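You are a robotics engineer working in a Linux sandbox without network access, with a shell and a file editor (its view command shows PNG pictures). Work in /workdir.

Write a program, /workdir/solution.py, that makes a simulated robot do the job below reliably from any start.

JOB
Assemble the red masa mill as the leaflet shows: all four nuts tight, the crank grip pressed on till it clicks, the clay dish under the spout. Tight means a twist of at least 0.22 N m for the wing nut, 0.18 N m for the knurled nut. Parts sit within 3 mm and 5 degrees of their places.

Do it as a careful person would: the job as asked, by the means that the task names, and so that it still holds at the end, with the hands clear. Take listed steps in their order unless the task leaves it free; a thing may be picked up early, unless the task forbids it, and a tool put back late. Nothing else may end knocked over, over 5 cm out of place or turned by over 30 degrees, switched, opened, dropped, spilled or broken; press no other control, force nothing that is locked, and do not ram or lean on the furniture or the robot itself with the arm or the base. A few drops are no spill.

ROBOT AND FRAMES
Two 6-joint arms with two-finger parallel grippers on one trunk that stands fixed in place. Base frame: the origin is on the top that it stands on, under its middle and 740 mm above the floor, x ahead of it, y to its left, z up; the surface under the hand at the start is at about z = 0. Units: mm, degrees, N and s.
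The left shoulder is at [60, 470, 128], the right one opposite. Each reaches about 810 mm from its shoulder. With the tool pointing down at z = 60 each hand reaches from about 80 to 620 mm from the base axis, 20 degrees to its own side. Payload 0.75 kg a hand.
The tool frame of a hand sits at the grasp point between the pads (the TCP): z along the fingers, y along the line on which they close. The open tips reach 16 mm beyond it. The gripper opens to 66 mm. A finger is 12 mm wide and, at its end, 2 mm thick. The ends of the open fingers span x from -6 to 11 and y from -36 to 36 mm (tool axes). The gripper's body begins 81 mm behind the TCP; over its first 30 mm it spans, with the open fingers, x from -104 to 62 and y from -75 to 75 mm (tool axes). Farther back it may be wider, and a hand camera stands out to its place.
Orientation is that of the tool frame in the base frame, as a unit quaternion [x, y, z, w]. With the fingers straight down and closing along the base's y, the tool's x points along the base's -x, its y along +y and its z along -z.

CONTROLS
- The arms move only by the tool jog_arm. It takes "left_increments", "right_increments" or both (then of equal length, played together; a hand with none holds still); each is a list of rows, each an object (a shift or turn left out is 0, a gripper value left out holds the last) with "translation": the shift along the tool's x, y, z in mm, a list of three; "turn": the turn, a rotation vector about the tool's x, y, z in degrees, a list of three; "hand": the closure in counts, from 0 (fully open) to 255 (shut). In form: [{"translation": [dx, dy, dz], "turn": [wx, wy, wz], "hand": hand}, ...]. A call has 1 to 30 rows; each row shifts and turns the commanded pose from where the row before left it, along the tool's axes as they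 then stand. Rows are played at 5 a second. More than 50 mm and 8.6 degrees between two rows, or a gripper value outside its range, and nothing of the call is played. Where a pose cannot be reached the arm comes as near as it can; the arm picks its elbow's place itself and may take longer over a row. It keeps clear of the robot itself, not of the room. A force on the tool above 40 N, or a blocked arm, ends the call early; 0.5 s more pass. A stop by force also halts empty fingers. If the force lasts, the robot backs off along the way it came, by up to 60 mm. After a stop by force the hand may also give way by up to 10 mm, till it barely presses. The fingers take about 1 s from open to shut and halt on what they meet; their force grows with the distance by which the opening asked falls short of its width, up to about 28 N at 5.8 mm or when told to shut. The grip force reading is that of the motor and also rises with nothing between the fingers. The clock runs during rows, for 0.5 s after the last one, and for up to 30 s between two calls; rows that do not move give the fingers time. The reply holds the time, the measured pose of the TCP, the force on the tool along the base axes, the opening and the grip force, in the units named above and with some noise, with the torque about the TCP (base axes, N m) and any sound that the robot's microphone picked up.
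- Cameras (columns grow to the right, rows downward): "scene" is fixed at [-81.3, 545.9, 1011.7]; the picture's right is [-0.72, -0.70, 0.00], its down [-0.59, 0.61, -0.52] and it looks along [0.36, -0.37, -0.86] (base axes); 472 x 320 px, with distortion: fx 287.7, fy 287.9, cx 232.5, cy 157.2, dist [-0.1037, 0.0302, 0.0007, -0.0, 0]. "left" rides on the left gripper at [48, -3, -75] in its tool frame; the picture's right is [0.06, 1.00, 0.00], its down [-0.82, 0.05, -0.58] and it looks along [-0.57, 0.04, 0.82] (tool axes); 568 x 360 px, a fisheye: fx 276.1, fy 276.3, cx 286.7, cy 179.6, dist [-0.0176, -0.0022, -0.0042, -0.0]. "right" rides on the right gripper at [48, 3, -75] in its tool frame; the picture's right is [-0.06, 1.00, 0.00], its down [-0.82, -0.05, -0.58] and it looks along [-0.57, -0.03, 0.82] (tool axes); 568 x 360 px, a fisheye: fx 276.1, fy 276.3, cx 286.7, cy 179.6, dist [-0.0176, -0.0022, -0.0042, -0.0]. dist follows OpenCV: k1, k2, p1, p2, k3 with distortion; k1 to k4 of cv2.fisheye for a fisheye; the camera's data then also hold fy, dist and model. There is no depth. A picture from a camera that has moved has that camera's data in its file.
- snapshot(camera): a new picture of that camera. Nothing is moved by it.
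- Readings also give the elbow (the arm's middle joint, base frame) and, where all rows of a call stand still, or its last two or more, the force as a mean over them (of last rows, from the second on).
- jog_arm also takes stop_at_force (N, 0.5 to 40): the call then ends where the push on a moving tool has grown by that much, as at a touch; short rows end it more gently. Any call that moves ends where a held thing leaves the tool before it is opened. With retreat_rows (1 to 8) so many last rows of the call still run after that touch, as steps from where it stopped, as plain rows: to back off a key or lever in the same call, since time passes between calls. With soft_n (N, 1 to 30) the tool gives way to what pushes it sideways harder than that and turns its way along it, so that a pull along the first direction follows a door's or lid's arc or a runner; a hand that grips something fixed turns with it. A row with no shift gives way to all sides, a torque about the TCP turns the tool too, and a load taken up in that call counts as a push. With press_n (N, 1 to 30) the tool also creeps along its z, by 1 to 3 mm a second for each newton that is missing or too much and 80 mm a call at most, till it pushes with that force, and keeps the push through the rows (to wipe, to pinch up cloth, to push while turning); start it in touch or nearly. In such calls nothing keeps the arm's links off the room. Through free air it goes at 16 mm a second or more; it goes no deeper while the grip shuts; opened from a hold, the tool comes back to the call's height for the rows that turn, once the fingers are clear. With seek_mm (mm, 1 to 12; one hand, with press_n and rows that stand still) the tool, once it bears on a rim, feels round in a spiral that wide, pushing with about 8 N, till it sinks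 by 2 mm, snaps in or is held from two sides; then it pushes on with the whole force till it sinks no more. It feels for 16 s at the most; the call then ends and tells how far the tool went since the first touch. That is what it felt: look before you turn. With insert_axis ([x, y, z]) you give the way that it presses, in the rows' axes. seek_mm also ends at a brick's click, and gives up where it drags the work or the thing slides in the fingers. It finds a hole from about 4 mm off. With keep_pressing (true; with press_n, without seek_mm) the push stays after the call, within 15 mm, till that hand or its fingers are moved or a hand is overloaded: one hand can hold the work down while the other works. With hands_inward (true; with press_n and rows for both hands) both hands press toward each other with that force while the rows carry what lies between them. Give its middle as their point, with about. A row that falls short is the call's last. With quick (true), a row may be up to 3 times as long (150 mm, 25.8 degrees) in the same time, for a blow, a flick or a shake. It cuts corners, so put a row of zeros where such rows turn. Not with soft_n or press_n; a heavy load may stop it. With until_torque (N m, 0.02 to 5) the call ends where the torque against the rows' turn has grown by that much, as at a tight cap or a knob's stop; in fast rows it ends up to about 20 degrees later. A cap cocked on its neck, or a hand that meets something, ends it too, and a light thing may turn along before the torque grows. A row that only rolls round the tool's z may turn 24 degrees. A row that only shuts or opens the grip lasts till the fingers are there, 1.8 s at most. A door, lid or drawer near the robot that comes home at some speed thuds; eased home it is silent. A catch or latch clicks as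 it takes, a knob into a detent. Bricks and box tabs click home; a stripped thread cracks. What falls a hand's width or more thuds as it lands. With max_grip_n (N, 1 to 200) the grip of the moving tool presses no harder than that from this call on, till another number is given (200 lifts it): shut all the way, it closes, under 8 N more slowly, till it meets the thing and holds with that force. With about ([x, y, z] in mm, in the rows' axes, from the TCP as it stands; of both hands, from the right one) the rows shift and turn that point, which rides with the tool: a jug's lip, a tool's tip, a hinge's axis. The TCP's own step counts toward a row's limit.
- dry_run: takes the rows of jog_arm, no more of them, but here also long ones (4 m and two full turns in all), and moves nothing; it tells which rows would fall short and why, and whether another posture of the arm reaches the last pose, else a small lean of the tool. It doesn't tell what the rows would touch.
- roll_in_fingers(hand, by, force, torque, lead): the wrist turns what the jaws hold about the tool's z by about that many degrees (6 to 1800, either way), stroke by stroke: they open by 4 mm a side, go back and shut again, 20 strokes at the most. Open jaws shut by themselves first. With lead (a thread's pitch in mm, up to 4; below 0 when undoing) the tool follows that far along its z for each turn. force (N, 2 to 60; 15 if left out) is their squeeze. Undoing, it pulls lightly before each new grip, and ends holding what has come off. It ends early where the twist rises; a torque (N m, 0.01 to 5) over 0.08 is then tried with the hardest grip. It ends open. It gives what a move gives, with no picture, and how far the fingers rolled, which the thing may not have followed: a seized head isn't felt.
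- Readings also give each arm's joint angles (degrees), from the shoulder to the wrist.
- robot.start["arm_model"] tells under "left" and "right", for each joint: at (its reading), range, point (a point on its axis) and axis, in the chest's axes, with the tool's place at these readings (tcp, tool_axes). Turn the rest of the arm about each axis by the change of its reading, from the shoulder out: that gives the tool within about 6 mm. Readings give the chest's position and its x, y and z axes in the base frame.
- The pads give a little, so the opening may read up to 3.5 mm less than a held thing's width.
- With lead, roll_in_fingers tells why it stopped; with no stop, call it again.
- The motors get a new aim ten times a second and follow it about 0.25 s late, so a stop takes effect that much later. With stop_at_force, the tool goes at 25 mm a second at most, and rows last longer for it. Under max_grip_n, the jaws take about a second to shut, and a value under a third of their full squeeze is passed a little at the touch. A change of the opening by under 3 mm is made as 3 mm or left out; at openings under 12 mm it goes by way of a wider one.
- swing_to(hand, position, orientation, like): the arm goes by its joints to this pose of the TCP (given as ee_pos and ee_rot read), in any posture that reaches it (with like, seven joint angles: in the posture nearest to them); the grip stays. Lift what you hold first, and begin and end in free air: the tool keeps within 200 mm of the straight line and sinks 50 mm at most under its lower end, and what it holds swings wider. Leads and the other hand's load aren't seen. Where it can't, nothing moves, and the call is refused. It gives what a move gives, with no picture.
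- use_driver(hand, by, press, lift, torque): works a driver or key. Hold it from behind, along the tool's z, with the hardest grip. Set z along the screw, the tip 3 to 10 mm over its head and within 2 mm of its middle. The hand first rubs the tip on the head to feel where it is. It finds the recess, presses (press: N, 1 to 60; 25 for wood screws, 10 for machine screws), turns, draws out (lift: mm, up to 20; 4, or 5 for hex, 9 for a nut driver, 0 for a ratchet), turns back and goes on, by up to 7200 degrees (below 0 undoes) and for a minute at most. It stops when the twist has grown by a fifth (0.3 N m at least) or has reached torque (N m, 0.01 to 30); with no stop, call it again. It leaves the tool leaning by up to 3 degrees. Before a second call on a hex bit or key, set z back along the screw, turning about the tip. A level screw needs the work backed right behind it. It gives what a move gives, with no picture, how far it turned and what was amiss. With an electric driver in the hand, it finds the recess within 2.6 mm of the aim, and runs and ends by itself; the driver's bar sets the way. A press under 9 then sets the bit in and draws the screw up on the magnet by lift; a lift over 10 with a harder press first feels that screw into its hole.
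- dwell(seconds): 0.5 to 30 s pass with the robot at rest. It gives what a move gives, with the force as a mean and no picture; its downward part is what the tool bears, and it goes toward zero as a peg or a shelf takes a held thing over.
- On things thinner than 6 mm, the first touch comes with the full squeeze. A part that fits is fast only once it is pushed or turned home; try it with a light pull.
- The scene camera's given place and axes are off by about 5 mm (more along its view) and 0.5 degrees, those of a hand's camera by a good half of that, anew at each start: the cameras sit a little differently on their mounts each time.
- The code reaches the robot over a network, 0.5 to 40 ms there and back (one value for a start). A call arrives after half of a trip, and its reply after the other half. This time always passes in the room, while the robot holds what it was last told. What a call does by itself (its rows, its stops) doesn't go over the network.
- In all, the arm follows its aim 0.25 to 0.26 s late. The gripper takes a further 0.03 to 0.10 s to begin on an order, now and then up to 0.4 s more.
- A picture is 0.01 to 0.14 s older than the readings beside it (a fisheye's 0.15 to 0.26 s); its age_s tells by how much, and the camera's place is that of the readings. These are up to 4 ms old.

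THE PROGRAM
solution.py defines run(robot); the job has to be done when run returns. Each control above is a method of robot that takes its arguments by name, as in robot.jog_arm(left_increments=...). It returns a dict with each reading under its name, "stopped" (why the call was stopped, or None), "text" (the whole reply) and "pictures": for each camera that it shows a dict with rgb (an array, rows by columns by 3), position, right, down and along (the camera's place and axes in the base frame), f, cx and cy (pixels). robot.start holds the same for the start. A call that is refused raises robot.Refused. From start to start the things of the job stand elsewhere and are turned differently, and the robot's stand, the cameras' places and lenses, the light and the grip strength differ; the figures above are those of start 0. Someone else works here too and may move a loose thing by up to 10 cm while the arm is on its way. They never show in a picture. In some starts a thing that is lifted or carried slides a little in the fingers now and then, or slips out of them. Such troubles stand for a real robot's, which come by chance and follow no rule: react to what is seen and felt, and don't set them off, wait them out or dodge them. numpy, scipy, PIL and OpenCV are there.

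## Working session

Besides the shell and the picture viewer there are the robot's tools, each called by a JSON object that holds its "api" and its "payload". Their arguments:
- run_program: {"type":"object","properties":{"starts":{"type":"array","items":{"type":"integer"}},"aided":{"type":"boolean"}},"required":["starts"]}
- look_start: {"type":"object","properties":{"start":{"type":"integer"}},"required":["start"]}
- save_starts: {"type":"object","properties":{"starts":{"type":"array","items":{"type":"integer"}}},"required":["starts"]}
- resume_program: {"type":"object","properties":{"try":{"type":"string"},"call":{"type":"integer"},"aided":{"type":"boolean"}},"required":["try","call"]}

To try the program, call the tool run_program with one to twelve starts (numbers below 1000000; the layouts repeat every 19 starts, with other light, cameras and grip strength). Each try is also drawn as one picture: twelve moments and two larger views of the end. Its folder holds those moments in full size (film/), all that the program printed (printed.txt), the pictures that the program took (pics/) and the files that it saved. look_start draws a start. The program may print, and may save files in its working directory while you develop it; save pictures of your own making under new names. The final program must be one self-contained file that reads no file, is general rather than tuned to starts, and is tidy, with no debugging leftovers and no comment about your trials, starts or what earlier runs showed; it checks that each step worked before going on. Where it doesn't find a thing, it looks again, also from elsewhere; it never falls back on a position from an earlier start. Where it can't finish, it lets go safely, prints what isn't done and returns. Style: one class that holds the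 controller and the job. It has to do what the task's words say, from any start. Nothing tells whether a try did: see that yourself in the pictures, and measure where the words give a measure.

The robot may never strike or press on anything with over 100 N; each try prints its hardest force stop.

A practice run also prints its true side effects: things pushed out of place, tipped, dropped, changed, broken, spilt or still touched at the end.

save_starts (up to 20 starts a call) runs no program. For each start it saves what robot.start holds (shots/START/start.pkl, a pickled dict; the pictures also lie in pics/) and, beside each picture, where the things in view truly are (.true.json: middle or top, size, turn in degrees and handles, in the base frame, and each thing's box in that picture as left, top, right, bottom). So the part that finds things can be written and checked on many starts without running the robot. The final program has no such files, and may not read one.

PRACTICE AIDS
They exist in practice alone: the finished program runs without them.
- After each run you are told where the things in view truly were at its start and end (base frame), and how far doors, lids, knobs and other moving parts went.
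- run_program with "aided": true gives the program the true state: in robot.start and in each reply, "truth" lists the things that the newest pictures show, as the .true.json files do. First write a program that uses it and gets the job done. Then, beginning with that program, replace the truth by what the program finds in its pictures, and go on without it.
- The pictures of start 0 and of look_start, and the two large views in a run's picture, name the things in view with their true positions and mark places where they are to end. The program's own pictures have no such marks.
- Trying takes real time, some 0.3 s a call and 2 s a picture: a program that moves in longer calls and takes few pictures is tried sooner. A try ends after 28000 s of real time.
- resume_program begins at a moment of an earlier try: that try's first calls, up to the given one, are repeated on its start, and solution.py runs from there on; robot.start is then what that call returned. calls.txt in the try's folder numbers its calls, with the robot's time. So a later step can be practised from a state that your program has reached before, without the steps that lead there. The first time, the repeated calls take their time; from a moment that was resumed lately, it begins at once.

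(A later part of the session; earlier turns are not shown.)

View /workdir/v/a.png

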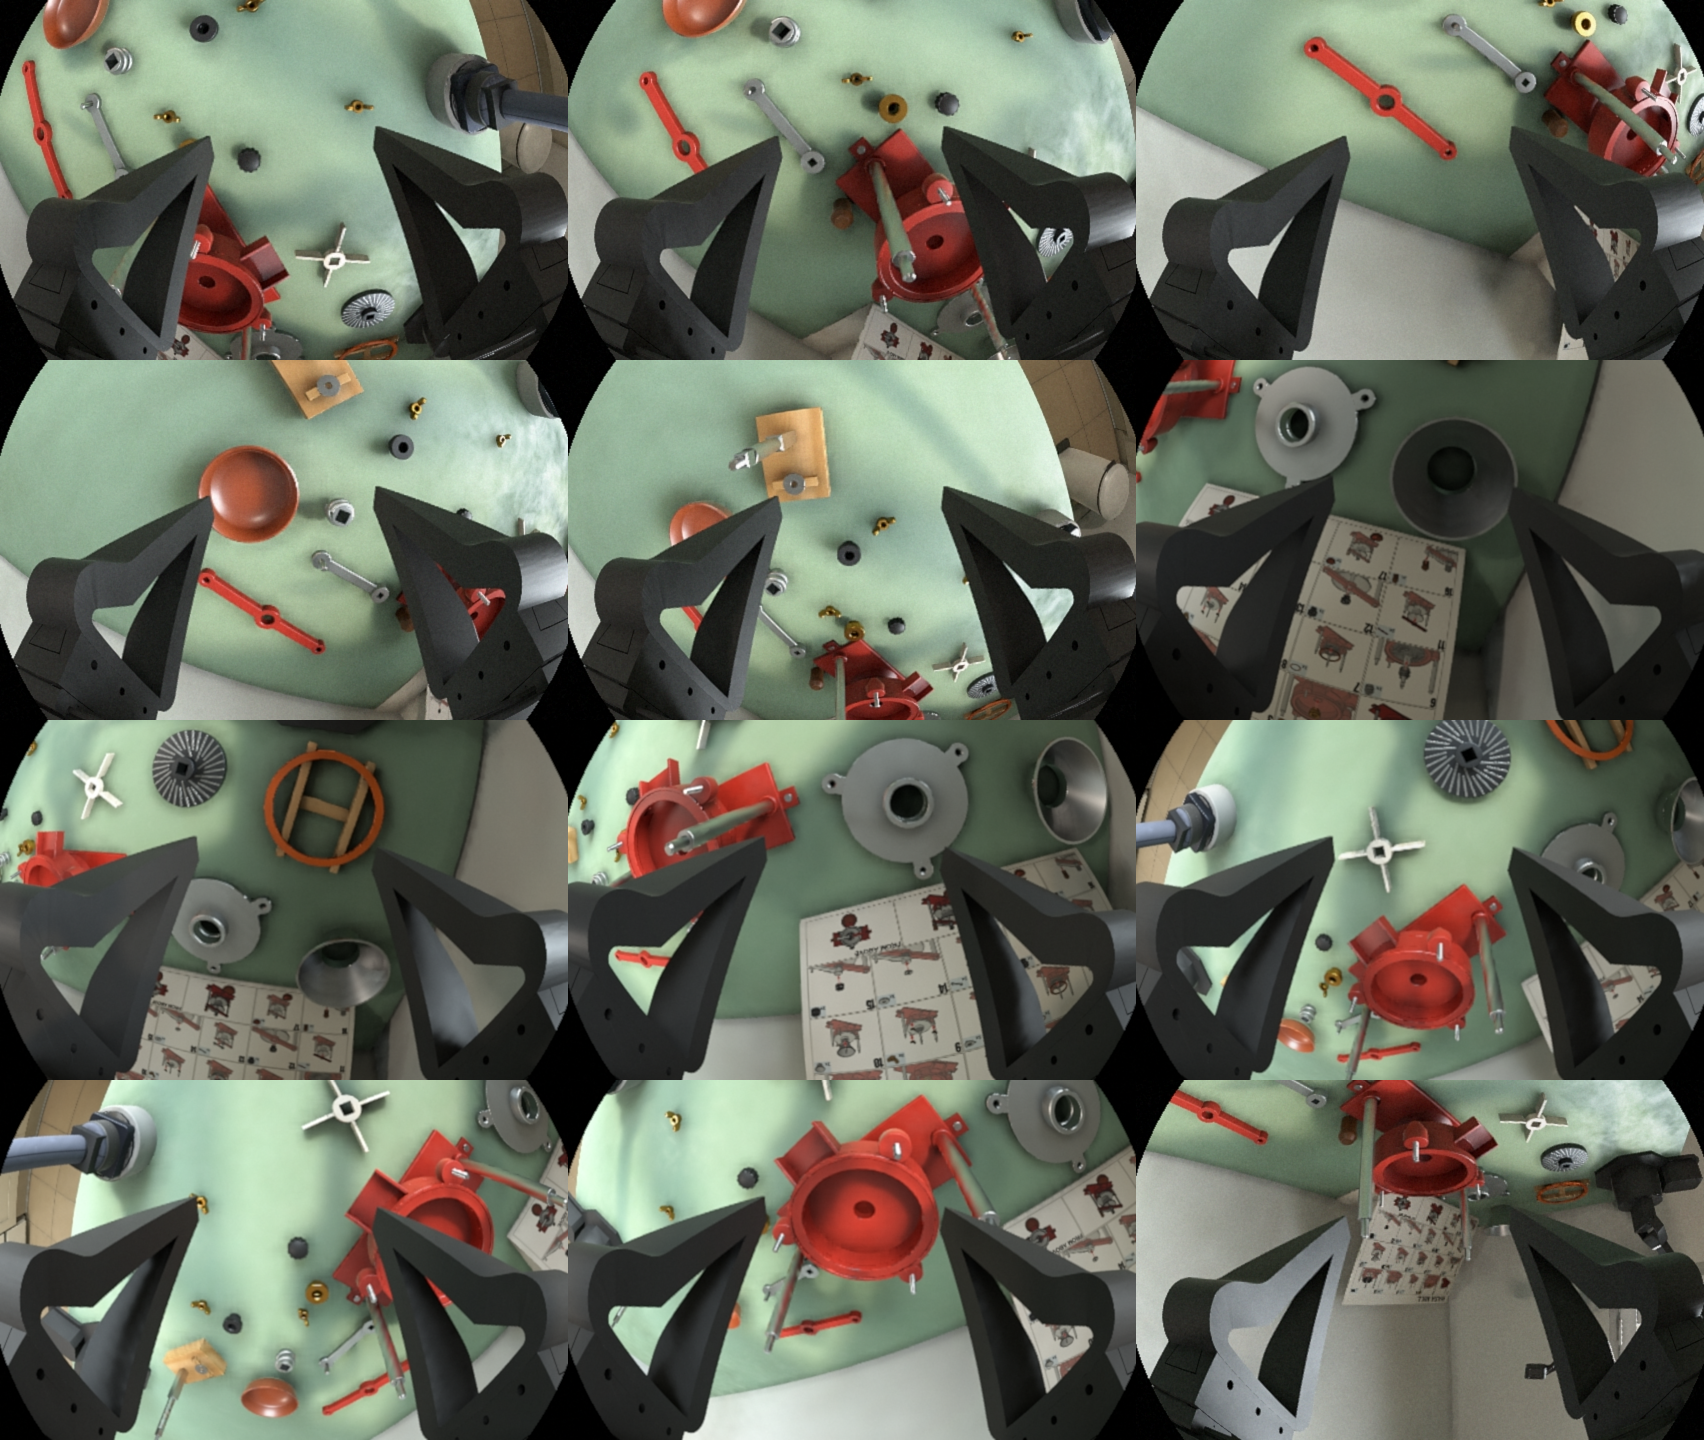

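```bash
cd /workdir && wc -l src/* tools/* && cat src/a_math.py src/b_shape.py
```

```text
    113 src/a_math.py
    111 src/b_shape.py
    209 src/c_view.py
    163 src/d_arm.py
    151 src/e_parts.py
    392 src/g_job.py
      0 tools/__pycache__
     39 tools/an6.py
     61 tools/an6b.py
      5 tools/an6c.py
     13 tools/an6d.py
     14 tools/an6e.py
     10 tools/an7.py
     75 tools/base.py
     19 tools/cal6.py
     60 tools/cal6b.py
     13 tools/crop.py
     29 tools/dev.py
     72 tools/devjob.py
     83 tools/eng.py
     28 tools/fake.py
      6 tools/fit2.py
     49 tools/fit_finger.py
     31 tools/fit_mill.py
    102 tools/fit_parts.py
     36 tools/geo.py
     28 tools/init_mill.py
     13 tools/mont.py
      6 tools/up.py
   1931 totalwc: tools/__pycache__: Is a directory
```

```bash
cd /workdir && cat src/c_view.py src/d_arm.py
```

```text
# ----------------------------------------------------------------------------------------------
# Pictures: fitting a shape's edges to those in a hand camera's picture.
# ----------------------------------------------------------------------------------------------

class Fit:
    """A pose in the camera's frame, what the edges tell about a twist of it, and how well they match."""

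    def __init__(self, place, information, pull, support, points):
        self.place, self.information, self.pull, self.support, self.points = place, information, pull, support, points

    def evidence(self, expected):
        """Information and pull on a twist of the expected pose, allowing for edges that are slightly off."""
        middle, size = self.points.mean(0), np.sqrt(self.points.var(0).sum())
        sight = (inverse(self.place)[:3, 3] - middle) * 0.25 / size
        floor = spread(0.15, 0.15, 0.15, *[0.15 / size / DEG] * 3)
        floor[:3, :3] += np.outer(sight, sight)
        about = adjoint(pose(middle))
        soften = np.linalg.inv(np.eye(6) + self.information @ about @ floor @ about.T)
        return soften @ self.information, soften @ (self.information @ to_twist(inverse(expected) @ self.place) + self.pull)


def camera_pose(picture):
    axes = np.array([picture['right'], picture['down'], picture['along']]).T
    return pose(picture['position'], Rotation.from_matrix(axes).as_matrix())


class View:
    """One fisheye picture with its edges, and the arm and joints that it was taken with."""

    def __init__(self, picture, arm, joints):
        self.arm, self.joints = arm, joints
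        self.focus = np.array([picture['f'], picture['fy']])
        self.centre = np.array([picture['cx'], picture['cy']])
        self.lens = np.array(picture['dist'], float)
        self.image = cv2.GaussianBlur(np.asarray(picture['rgb'], np.float32), (0, 0), 0.7)
        level = cv2.GaussianBlur(self.image.mean(2), (0, 0), 2)[..., None] + 20
        self.slope_x = cv2.Scharr(self.image, -1, 1, 0) / 32 / level
        self.slope_y = cv2.Scharr(self.image, -1, 0, 1) / 32 / level
        self.open = np.zeros(self.image.shape[:2], np.uint8)
        cv2.circle(self.open, tuple(int(c) for c in self.centre), 288, 1, -1)
        self.open[:2] = self.open[-2:] = self.open[:, :2] = self.open[:, -2:] = 0
        self.blurred = {}

    def eye(self):
        """The camera's pose in the base frame."""
        return self.arm.tool(self.joints) @ self.arm.mount

    def project(self, points):
        off = np.hypot(points[..., 0], points[..., 1]) + 1e-9
        t = np.arctan2(off, points[..., 2])
        bent = t * (1 + t * t * np.polyval(self.lens[::-1], np.minimum(t * t, 1.7)))
        return self.centre + self.focus * points[..., :2] * (bent / off)[..., None]

    def rays(self, pixels):
        flat = (np.atleast_2d(pixels) - self.centre) / self.focus
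        t = bent = np.linalg.norm(flat, axis=1) + 1e-9
        for _ in range(5):
            t = bent / (1 + t * t * np.polyval(self.lens[::-1], t * t))
        return np.c_[flat * (np.sin(t) / bent)[:, None], np.cos(t)]

    def spot(self, pixel, height):
        """The point at this height that a pixel shows."""
        eye = self.eye()
        ray = eye[:3, :3] @ self.rays(pixel)[0]
        return eye[:3, 3] + ray * (height - eye[2, 3]) / min(ray[2], -0.05)

    @staticmethod
    def at(image, pixels, mode=cv2.INTER_LINEAR):
        grid = np.asarray(pixels, np.float32)
        if grid.ndim == 3:
            return cv2.remap(image, grid, None, mode)
        if not len(grid):
            return np.zeros((0,) + image.shape[2:], image.dtype)
        return cv2.remap(image, grid[:, None], None, mode)[:, 0]

    def shows(self, points):
        return (self.at(self.open, self.project(points), cv2.INTER_NEAREST) > 0) & (points[..., 2] > 0)

    def cover(self, points):
        """Leaves out what lies behind a polygon of points in the camera's frame."""
        polygon = np.round(self.project(points)).astype(np.int32)
        cv2.fillPoly(self.open, [polygon], 0)
        cv2.polylines(self.open, [polygon], True, 0, 4)

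    def directions(self, blur):
        """Edge strength with its doubled angle as two channels, so that clutter averages out."""
        if blur not in self.blurred:
            xx, yy, xy = ((a * b).sum(2) for a, b in ((self.slope_x, self.slope_x), (self.slope_y, self.slope_y),
                                                      (self.slope_x, self.slope_y)))
            field = np.dstack([xx - yy, 2 * xy]) * (self.open / (xx + yy + 0.05 ** 2))[..., None]
            self.blurred[blur] = cv2.GaussianBlur(field.astype(np.float32), (0, 0), blur)
        return self.blurred[blur]

    def visible(self, shape, place, others=()):
        """The points and tangents of a shape's edges that this picture would show."""
        eye = inverse(place)[:3, 3]
        points, tangents = shape.outline(eye, np.clip(np.linalg.norm(eye) / 110, 0.7, 4.0))
        seen = self.shows(carry(place, points))
        seen[seen] = ~shape.hides(points[seen], eye)
        for other, its_place in others:
            into = inverse(its_place)
            seen[seen] = ~other.hides(carry(into @ place, points[seen]), into[:3, 3])
        return points[seen], tangents[seen]

    def normals(self, points, tangents):
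        pixels = self.project(points)
        along = unit(self.project(points + 0.1 * tangents) - pixels)
        return pixels, np.stack([-along[..., 1], along[..., 0]], -1)

    def match(self, points, tangents, reach):
        """For each edge point: pixels to the picture's edge, a weight, and how a twist moves it."""
        pixels, normal = self.normals(points, tangents)
        steps = np.arange(-reach, reach + 0.01, 0.5)
        grid = pixels[:, None] + steps[None, :, None] * normal[:, None]
        x, y = (self.at(slope, grid, cv2.INTER_CUBIC) for slope in (self.slope_x, self.slope_y))
        across = np.linalg.norm(x * normal[:, None, :1] + y * normal[:, None, 1:], axis=2)
        along = np.linalg.norm(x * normal[:, None, 1:] - y * normal[:, None, :1], axis=2)
        strength = np.maximum(across - along, 0) * self.at(self.open, grid, cv2.INTER_NEAREST)
        strength = (strength ** 2 / (strength ** 2 + 0.04 ** 2))[:, 1:-1]
        strength *= (across[:, 1:-1] >= across[:, :-2]) & (across[:, 1:-1] > across[:, 2:])
        best, each = (strength * np.exp(-2 * (steps[1:-1] / reach) ** 2)).argmax(1), np.arange(len(points))
        before, top, after = (across[each, best + i] for i in range(3))
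        weight = strength[each, best]
        gap = (steps[best + 1] + 0.25 * (before - after) / np.minimum(before - 2 * top + after, -1e-9)) * (weight > 0)
        moves = ((self.project(points[:, None] + 0.05 * np.eye(3)) - pixels[:, None]) * normal[:, None]).sum(2) / 0.05
        return gap, weight, np.c_[moves, np.cross(points, moves)]

    def refine(self, points, tangents, place, expected, doubt, reaches):
        """Draws the edges onto the picture's, held back by the expected place and the doubt about it."""
        hold = np.linalg.inv(doubt)
        for reach in reaches:
            gap, weight, moves = self.match(carry(place, points), tangents @ place[:3, :3].T, reach)
            moves = moves @ adjoint(place)
            trust = weight / (1 + (4 * gap / reach) ** 2) ** 2
            information, pull = moves.T @ (moves * trust[:, None]), moves.T @ (trust * gap)
            step = np.linalg.solve(information + hold, pull - hold @ to_twist(inverse(expected) @ place))
            place = place @ from_twist(step)
        support = np.mean(weight * np.exp(-0.5 * ((gap - moves @ step) / 0.7) ** 2))
        return Fit(place, information, pull - information @ step, support, points)

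    def guesses(self, points, tangents, expected, doubt, keep):
        """The likeliest of many places drawn within the doubt, and how many pixels they may be off."""
        thin = slice(None, None, max(1, len(points) // 150))
        points, tangents, root = points[thin], tangents[thin], np.linalg.cholesky(doubt)
        pixels, normal = self.normals(carry(expected, points), tangents @ expected[:3, :3].T)
        moves = np.array([self.project(carry(expected @ from_twist(0.01 * twist), points)) - pixels for twist in root.T]) / 0.01
        scatter = np.sqrt((moves ** 2).sum((0, 2)).mean())
        if scatter < 1.5:
            return [], 4
        draws = np.random.default_rng(0).normal(0, 1.3, (int(np.clip(40 * scatter ** 2, 300, 8000)), 6))
        blur = 1.0 if scatter < 8 else 2.0
        field = self.at(self.directions(blur), pixels + np.tensordot(draws, moves, 1))
        doubled = np.c_[normal[:, 0] ** 2 - normal[:, 1] ** 2, 2 * normal[:, 0] * normal[:, 1]]
        score = (field * doubled).sum(2).mean(1) - 0.002 * (draws ** 2).sum(1)
        return [expected @ from_twist(root @ draws[i]) for i in np.argsort(-score)[:keep]], 4 + 2 * blur

    def fit(self, shape, expected, doubt, others=(), keep=4):
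        """Finds a shape near its expected place in the camera's frame; None if too little of it shows."""
        points, tangents = self.visible(shape, expected, others)
        if len(points) < 12:
            return None
        doubt = doubt + spread(0.2, 0.2, 0.2, 0.1, 0.1, 0.1)
        starts, reach = self.guesses(points, tangents, expected, doubt, keep)
        best = max((self.refine(points, tangents, start, expected, doubt, (reach, reach, 4, 4, 3))
                    for start in [expected] + starts), key=lambda fit: fit.support)
        points, tangents = self.visible(shape, best.place, others)
        return self.refine(points, tangents, best.place, expected, doubt, (3, 3, 2.5)) if len(points) >= 12 else None


class Belief:
    """A Kalman filter over attributes of the arms and things: poses, or the six offsets of an arm."""

    def __init__(self, unknowns):
        self.slots = {unknown: slice(6 * i, 6 * i + 6) for i, unknown in enumerate(unknowns)}
        self.covariance = np.zeros((6 * len(unknowns),) * 2)

    def reset(self, unknown, doubt):
        slot = self.slots[unknown]
        self.covariance[slot] = self.covariance[:, slot] = 0
        self.covariance[slot, slot] = doubt

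    def loosen(self, unknown, doubt):
        self.covariance[self.slots[unknown], self.slots[unknown]] += doubt

    def dependence(self, terms):
        matrix = np.zeros((6, len(self.covariance)))
        for unknown, block in terms:
            matrix[:, self.slots[unknown]] += block
        return matrix

    def doubt(self, dependence):
        return dependence @ self.covariance @ dependence.T

    def surprise(self, dependence, information, pull):
        """By how many standard deviations this evidence would move what it is about."""
        doubt = self.doubt(dependence)
        weights = np.linalg.solve(np.eye(6) + information @ doubt, pull)
        return np.sqrt(max(weights @ doubt @ weights, 0))

    def update(self, dependence, information, pull):
        gain = self.covariance @ dependence.T @ np.linalg.inv(np.eye(6) + information @ self.doubt(dependence))
        steps, covariance = gain @ pull, self.covariance - gain @ information @ dependence @ self.covariance
        self.covariance = (covariance + covariance.T) / 2
        for (owner, name), slot in self.slots.items():
            if steps[slot].any():
                value = getattr(owner, name)
                setattr(owner, name, value + steps[slot] if value.ndim == 1 else value @ from_twist(steps[slot]))


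# ----------------------------------------------------------------------------------------------
# One arm: its joints, its errors, its hand and the room that it takes.
# ----------------------------------------------------------------------------------------------

JOINTS = [0, 1, 3, 4, 5, 6]
PLAY = np.array([0.25, 0.8, 0.4, 0.35, 0.38, 0.35])            # degrees by which friction holds a joint back
STIFFNESS = np.array([43, 265, 227, 10.4, 37, 10.4]) * DEG     # N m for each degree that a joint lags
OPEN = 66.0
PINCH = pose((4.3, 0, 12))                                     # where the fingertips hold, in the tool frame


def angle_about(axis, a, b):
    return np.degrees(np.arctan2(axis @ np.cross(a, b), a @ b - (a @ axis) * (b @ axis)))


def finger_edges(width):
    """The edges of the two fingers that stand out in the hand's own picture."""
    shape = Shape()
    for side in (1, -1):
        inner, outer = (np.array(corners) * (1, side, 1) + (0, side * width / 2, 0) for corners in (
            [(8.3, 0, 16), (-0.7, -0.1, 16), (-23.2, 6.25, -45.8)], [(9.4, 2.5, 14.9), (17.5, 20.3, -25.8)]))
        shape.path(*inner).path(*outer)
    return shape


def finger_covers(width):
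    """For each finger, a polygon that hides what the finger hides from the hand's own camera."""
    corners = np.array([(9.2, 0, 16), (-0.7, 0, 16), (-27, 7.3, -56), (10, 5, -80), (25, 90, -85), (31, 90, -42),
                        (22, 27, -34), (17.5, 20.3, -25.8), (9.2, 2, 16), (9.2, 0, 16)])
    polygon = np.vstack([np.linspace(a, b, 6) for a, b in zip(corners, corners[1:])])
    return [polygon * (1, side, 1) + (0, side * width / 2, 0) for side in (1, -1)]


def loft(*sections):
    """Corners of rectangles (z, least x, most x, least y, most y)."""
    return np.array([(x, y, z) for z, *span in sections for x in span[:2] for y in span[2:]], float)


FINGER = loft((16, -0.7, 9.3, 0, 2), (-26, -16, 21, 4.2, 19), (-50, -25, 28, 6.5, 27), (-76, -20, 20, 9, 27))
PALM = [loft((-76, -18, 20, -75, 75), (-104, -22, 22, -75, 75)),
        loft((-104, -28, 26, -34, 34), (-235, -32, 32, -34, 34)),
        loft((-76, 36, 60, -12, 12), (-104, 20, 62, -14, 14)),
        loft((-96, -105, -103, -23, 23), (-120, -113, -25, -23, 23), (-145, -70, -25, -23, 23))]


@functools.lru_cache(maxsize=None)
def hand_shape(width):
    shape = Shape()
    for corners in [FINGER * (1, side, 1) + (0, side * width / 2, 0) for side in (1, -1)] + PALM:
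        shape.solid(corners)
    return shape


@functools.lru_cache(maxsize=None)
def hand_cloud(width, step):
    points = hand_shape(width).cloud(step)
    return np.vstack([points[points[:, 2] > -78], hand_shape(width).cloud(2 * step)])


class Arm:
    """Kinematics from the robot's arm model, with the joint and camera errors found so far."""

    def __init__(self, side, start):
        model, chest = start['arm_model'][side], np.round(start['chest position'])
        self.side = side
        self.zero = np.array(model['at'])[JOINTS]
        self.limits = np.array(model['range'])[JOINTS]
        self.limits[[0, 2], 1] = 76, 150    # beyond these the robot refuses, to keep the arm off its own body
        self.points = np.array(model['point'])[JOINTS] + chest
        self.axes = unit(np.array(model['axis'])[JOINTS])
        along = self.axes[5] * np.sign(self.axes[5] @ model['tool_axes'][2])
        across = unit(np.cross(along, model['tool_axes'][0]))
        self.rest = pose(model['tcp'] + chest, np.transpose([np.cross(across, along), across, along]))
        self.shoulder = self.points[1]
        self.offsets, self.bias = np.zeros(6), np.eye(4)
        self.read(start)
        self.aim, self.sag, self.load = self.joints, np.zeros(6), None
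        self.given_mount = inverse(self.rest) @ camera_pose(start['pictures'][side])
        self.mount = self.given_mount

    def read(self, reply):
        side = self.side
        self.reading = pose(reply[side + '_ee_pos'], Rotation.from_quat(reply[side + '_ee_rot']).as_matrix())
        self.joints = self.matched(np.array(reply[side + '_joint angles'])[JOINTS], 0.06, self.reading, 0.06)
        self.width = reply[side + '_width']

    def matched(self, joints, joint_error, reading, turn_error):
        """The joints that agree best with both their own rough readings and that of the tool."""
        tool = self.forward(joints)
        moves = adjoint(inverse(tool)) @ self.twists(joints)
        weight = np.linalg.inv(spread(0.1, 0.1, 0.1, turn_error, turn_error, turn_error))
        return joints + np.linalg.solve(moves.T @ weight @ moves + np.eye(6) / joint_error ** 2,
                                        moves.T @ weight @ to_twist(inverse(tool) @ reading))

    def chain(self, joints):
        frames = [np.eye(4)]
        for point, axis, angle in zip(self.points, self.axes, (joints - self.zero) * DEG):
            turn = rotation(axis * angle)
            frames.append(frames[-1] @ pose(point - turn @ point, turn))
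        return frames

    def forward(self, joints):
        return self.chain(joints)[-1] @ self.rest

    def twists(self, joints):
        """Columns: the twist of the tool in the base frame for a degree of each joint."""
        columns = []
        for frame, point, axis in zip(self.chain(joints), self.points, self.axes):
            axis = frame[:3, :3] @ axis
            columns.append(np.r_[np.cross(carry(frame, point), axis), axis] * DEG)
        return np.transpose(columns)

    def solve(self, target):
        """The joints for a tool pose, with the elbow up; None where the wrist is out of reach."""
        axes, upper, fore = self.axes, self.points[2] - self.shoulder, self.points[4] - self.points[2]
        wrist = carry(target @ inverse(self.rest), self.points[4]) - self.shoulder
        bend = (wrist @ wrist - upper @ upper - fore @ fore) / (2 * np.linalg.norm(upper) * np.linalg.norm(fore))
        if abs(bend) >= 1:
            return None
        turns = np.zeros(6)
        turns[2] = np.degrees(np.arccos(bend)) - angle_about(axes[2], upper, fore)
        turns[0] = angle_about(axes[0], upper + fore, wrist)
        waist, elbow = rotation(axes[0] * turns[0] * DEG), rotation(axes[2] * turns[2] * DEG)
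        turns[1] = angle_about(axes[1], upper + elbow @ fore, waist.T @ wrist)
        hand = (waist @ rotation(axes[1] * turns[1] * DEG) @ elbow).T @ target[:3, :3]
        pitch = np.degrees(np.arccos(np.clip(unit(fore) @ hand[:, 2], -1, 1)))
        turns[4] = pitch - angle_about(axes[4], fore, self.rest[:3, 2])
        pitched = rotation(axes[4] * turns[4] * DEG) @ self.rest[:3, :3]
        turns[3] = angle_about(axes[3], pitched[:, 2], hand[:, 2])
        turns[5] = angle_about(axes[5], self.rest[:3, 0], self.rest[:3, :3] @ pitched.T
                               @ rotation(-axes[3] * turns[3] * DEG) @ hand[:, 0])
        return wrap(self.zero + turns)

    def tool(self, joints=None):
        """Where the tool truly is at these joint readings."""
        return self.forward((self.joints if joints is None else joints) + self.offsets) @ self.bias

    def joints_for(self, tool, margin=2.0):
        """The joint readings at which the tool is truly at this pose; None unless well within reach."""
        joints = self.solve(tool @ inverse(self.bias))
        if joints is None:
            return None
        joints = joints - self.offsets
        inside = (joints > self.limits[:, 0] + margin) & (joints < self.limits[:, 1] - margin)
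        return joints if inside.all() and joints[2] > 18 + margin and joints[4] > 10 + margin else None

    def lag_for(self, force, point):
        """By how much the aims have to lead the joints to push with a force at a point."""
        return self.twists(self.joints).T @ np.r_[force, np.cross(point, force)] / DEG / 1000 / STIFFNESS

    def links(self, joints):
        """Points along the middle of the forearm and the upper arm."""
        frames = self.chain(joints + self.offsets)
        elbow, wrist = carry(frames[2], self.points[2]), carry(frames[4], self.points[4])
        return np.vstack([np.linspace(wrist, elbow, 16), np.linspace(elbow, self.shoulder, 16)])

    def cloud(self):
        """Points on the whole arm as it stands."""
        ball = 40 * unit(list(itertools.product((-1, 0, 1), repeat=3)))
        links = np.vstack([self.links(self.joints), np.linspace(self.shoulder, self.shoulder * (1, 1, 0), 6)])
        return np.vstack([carry(self.tool(), hand_cloud(round(self.width), 5)), (links[:, None] + ball).reshape(-1, 3)])
```

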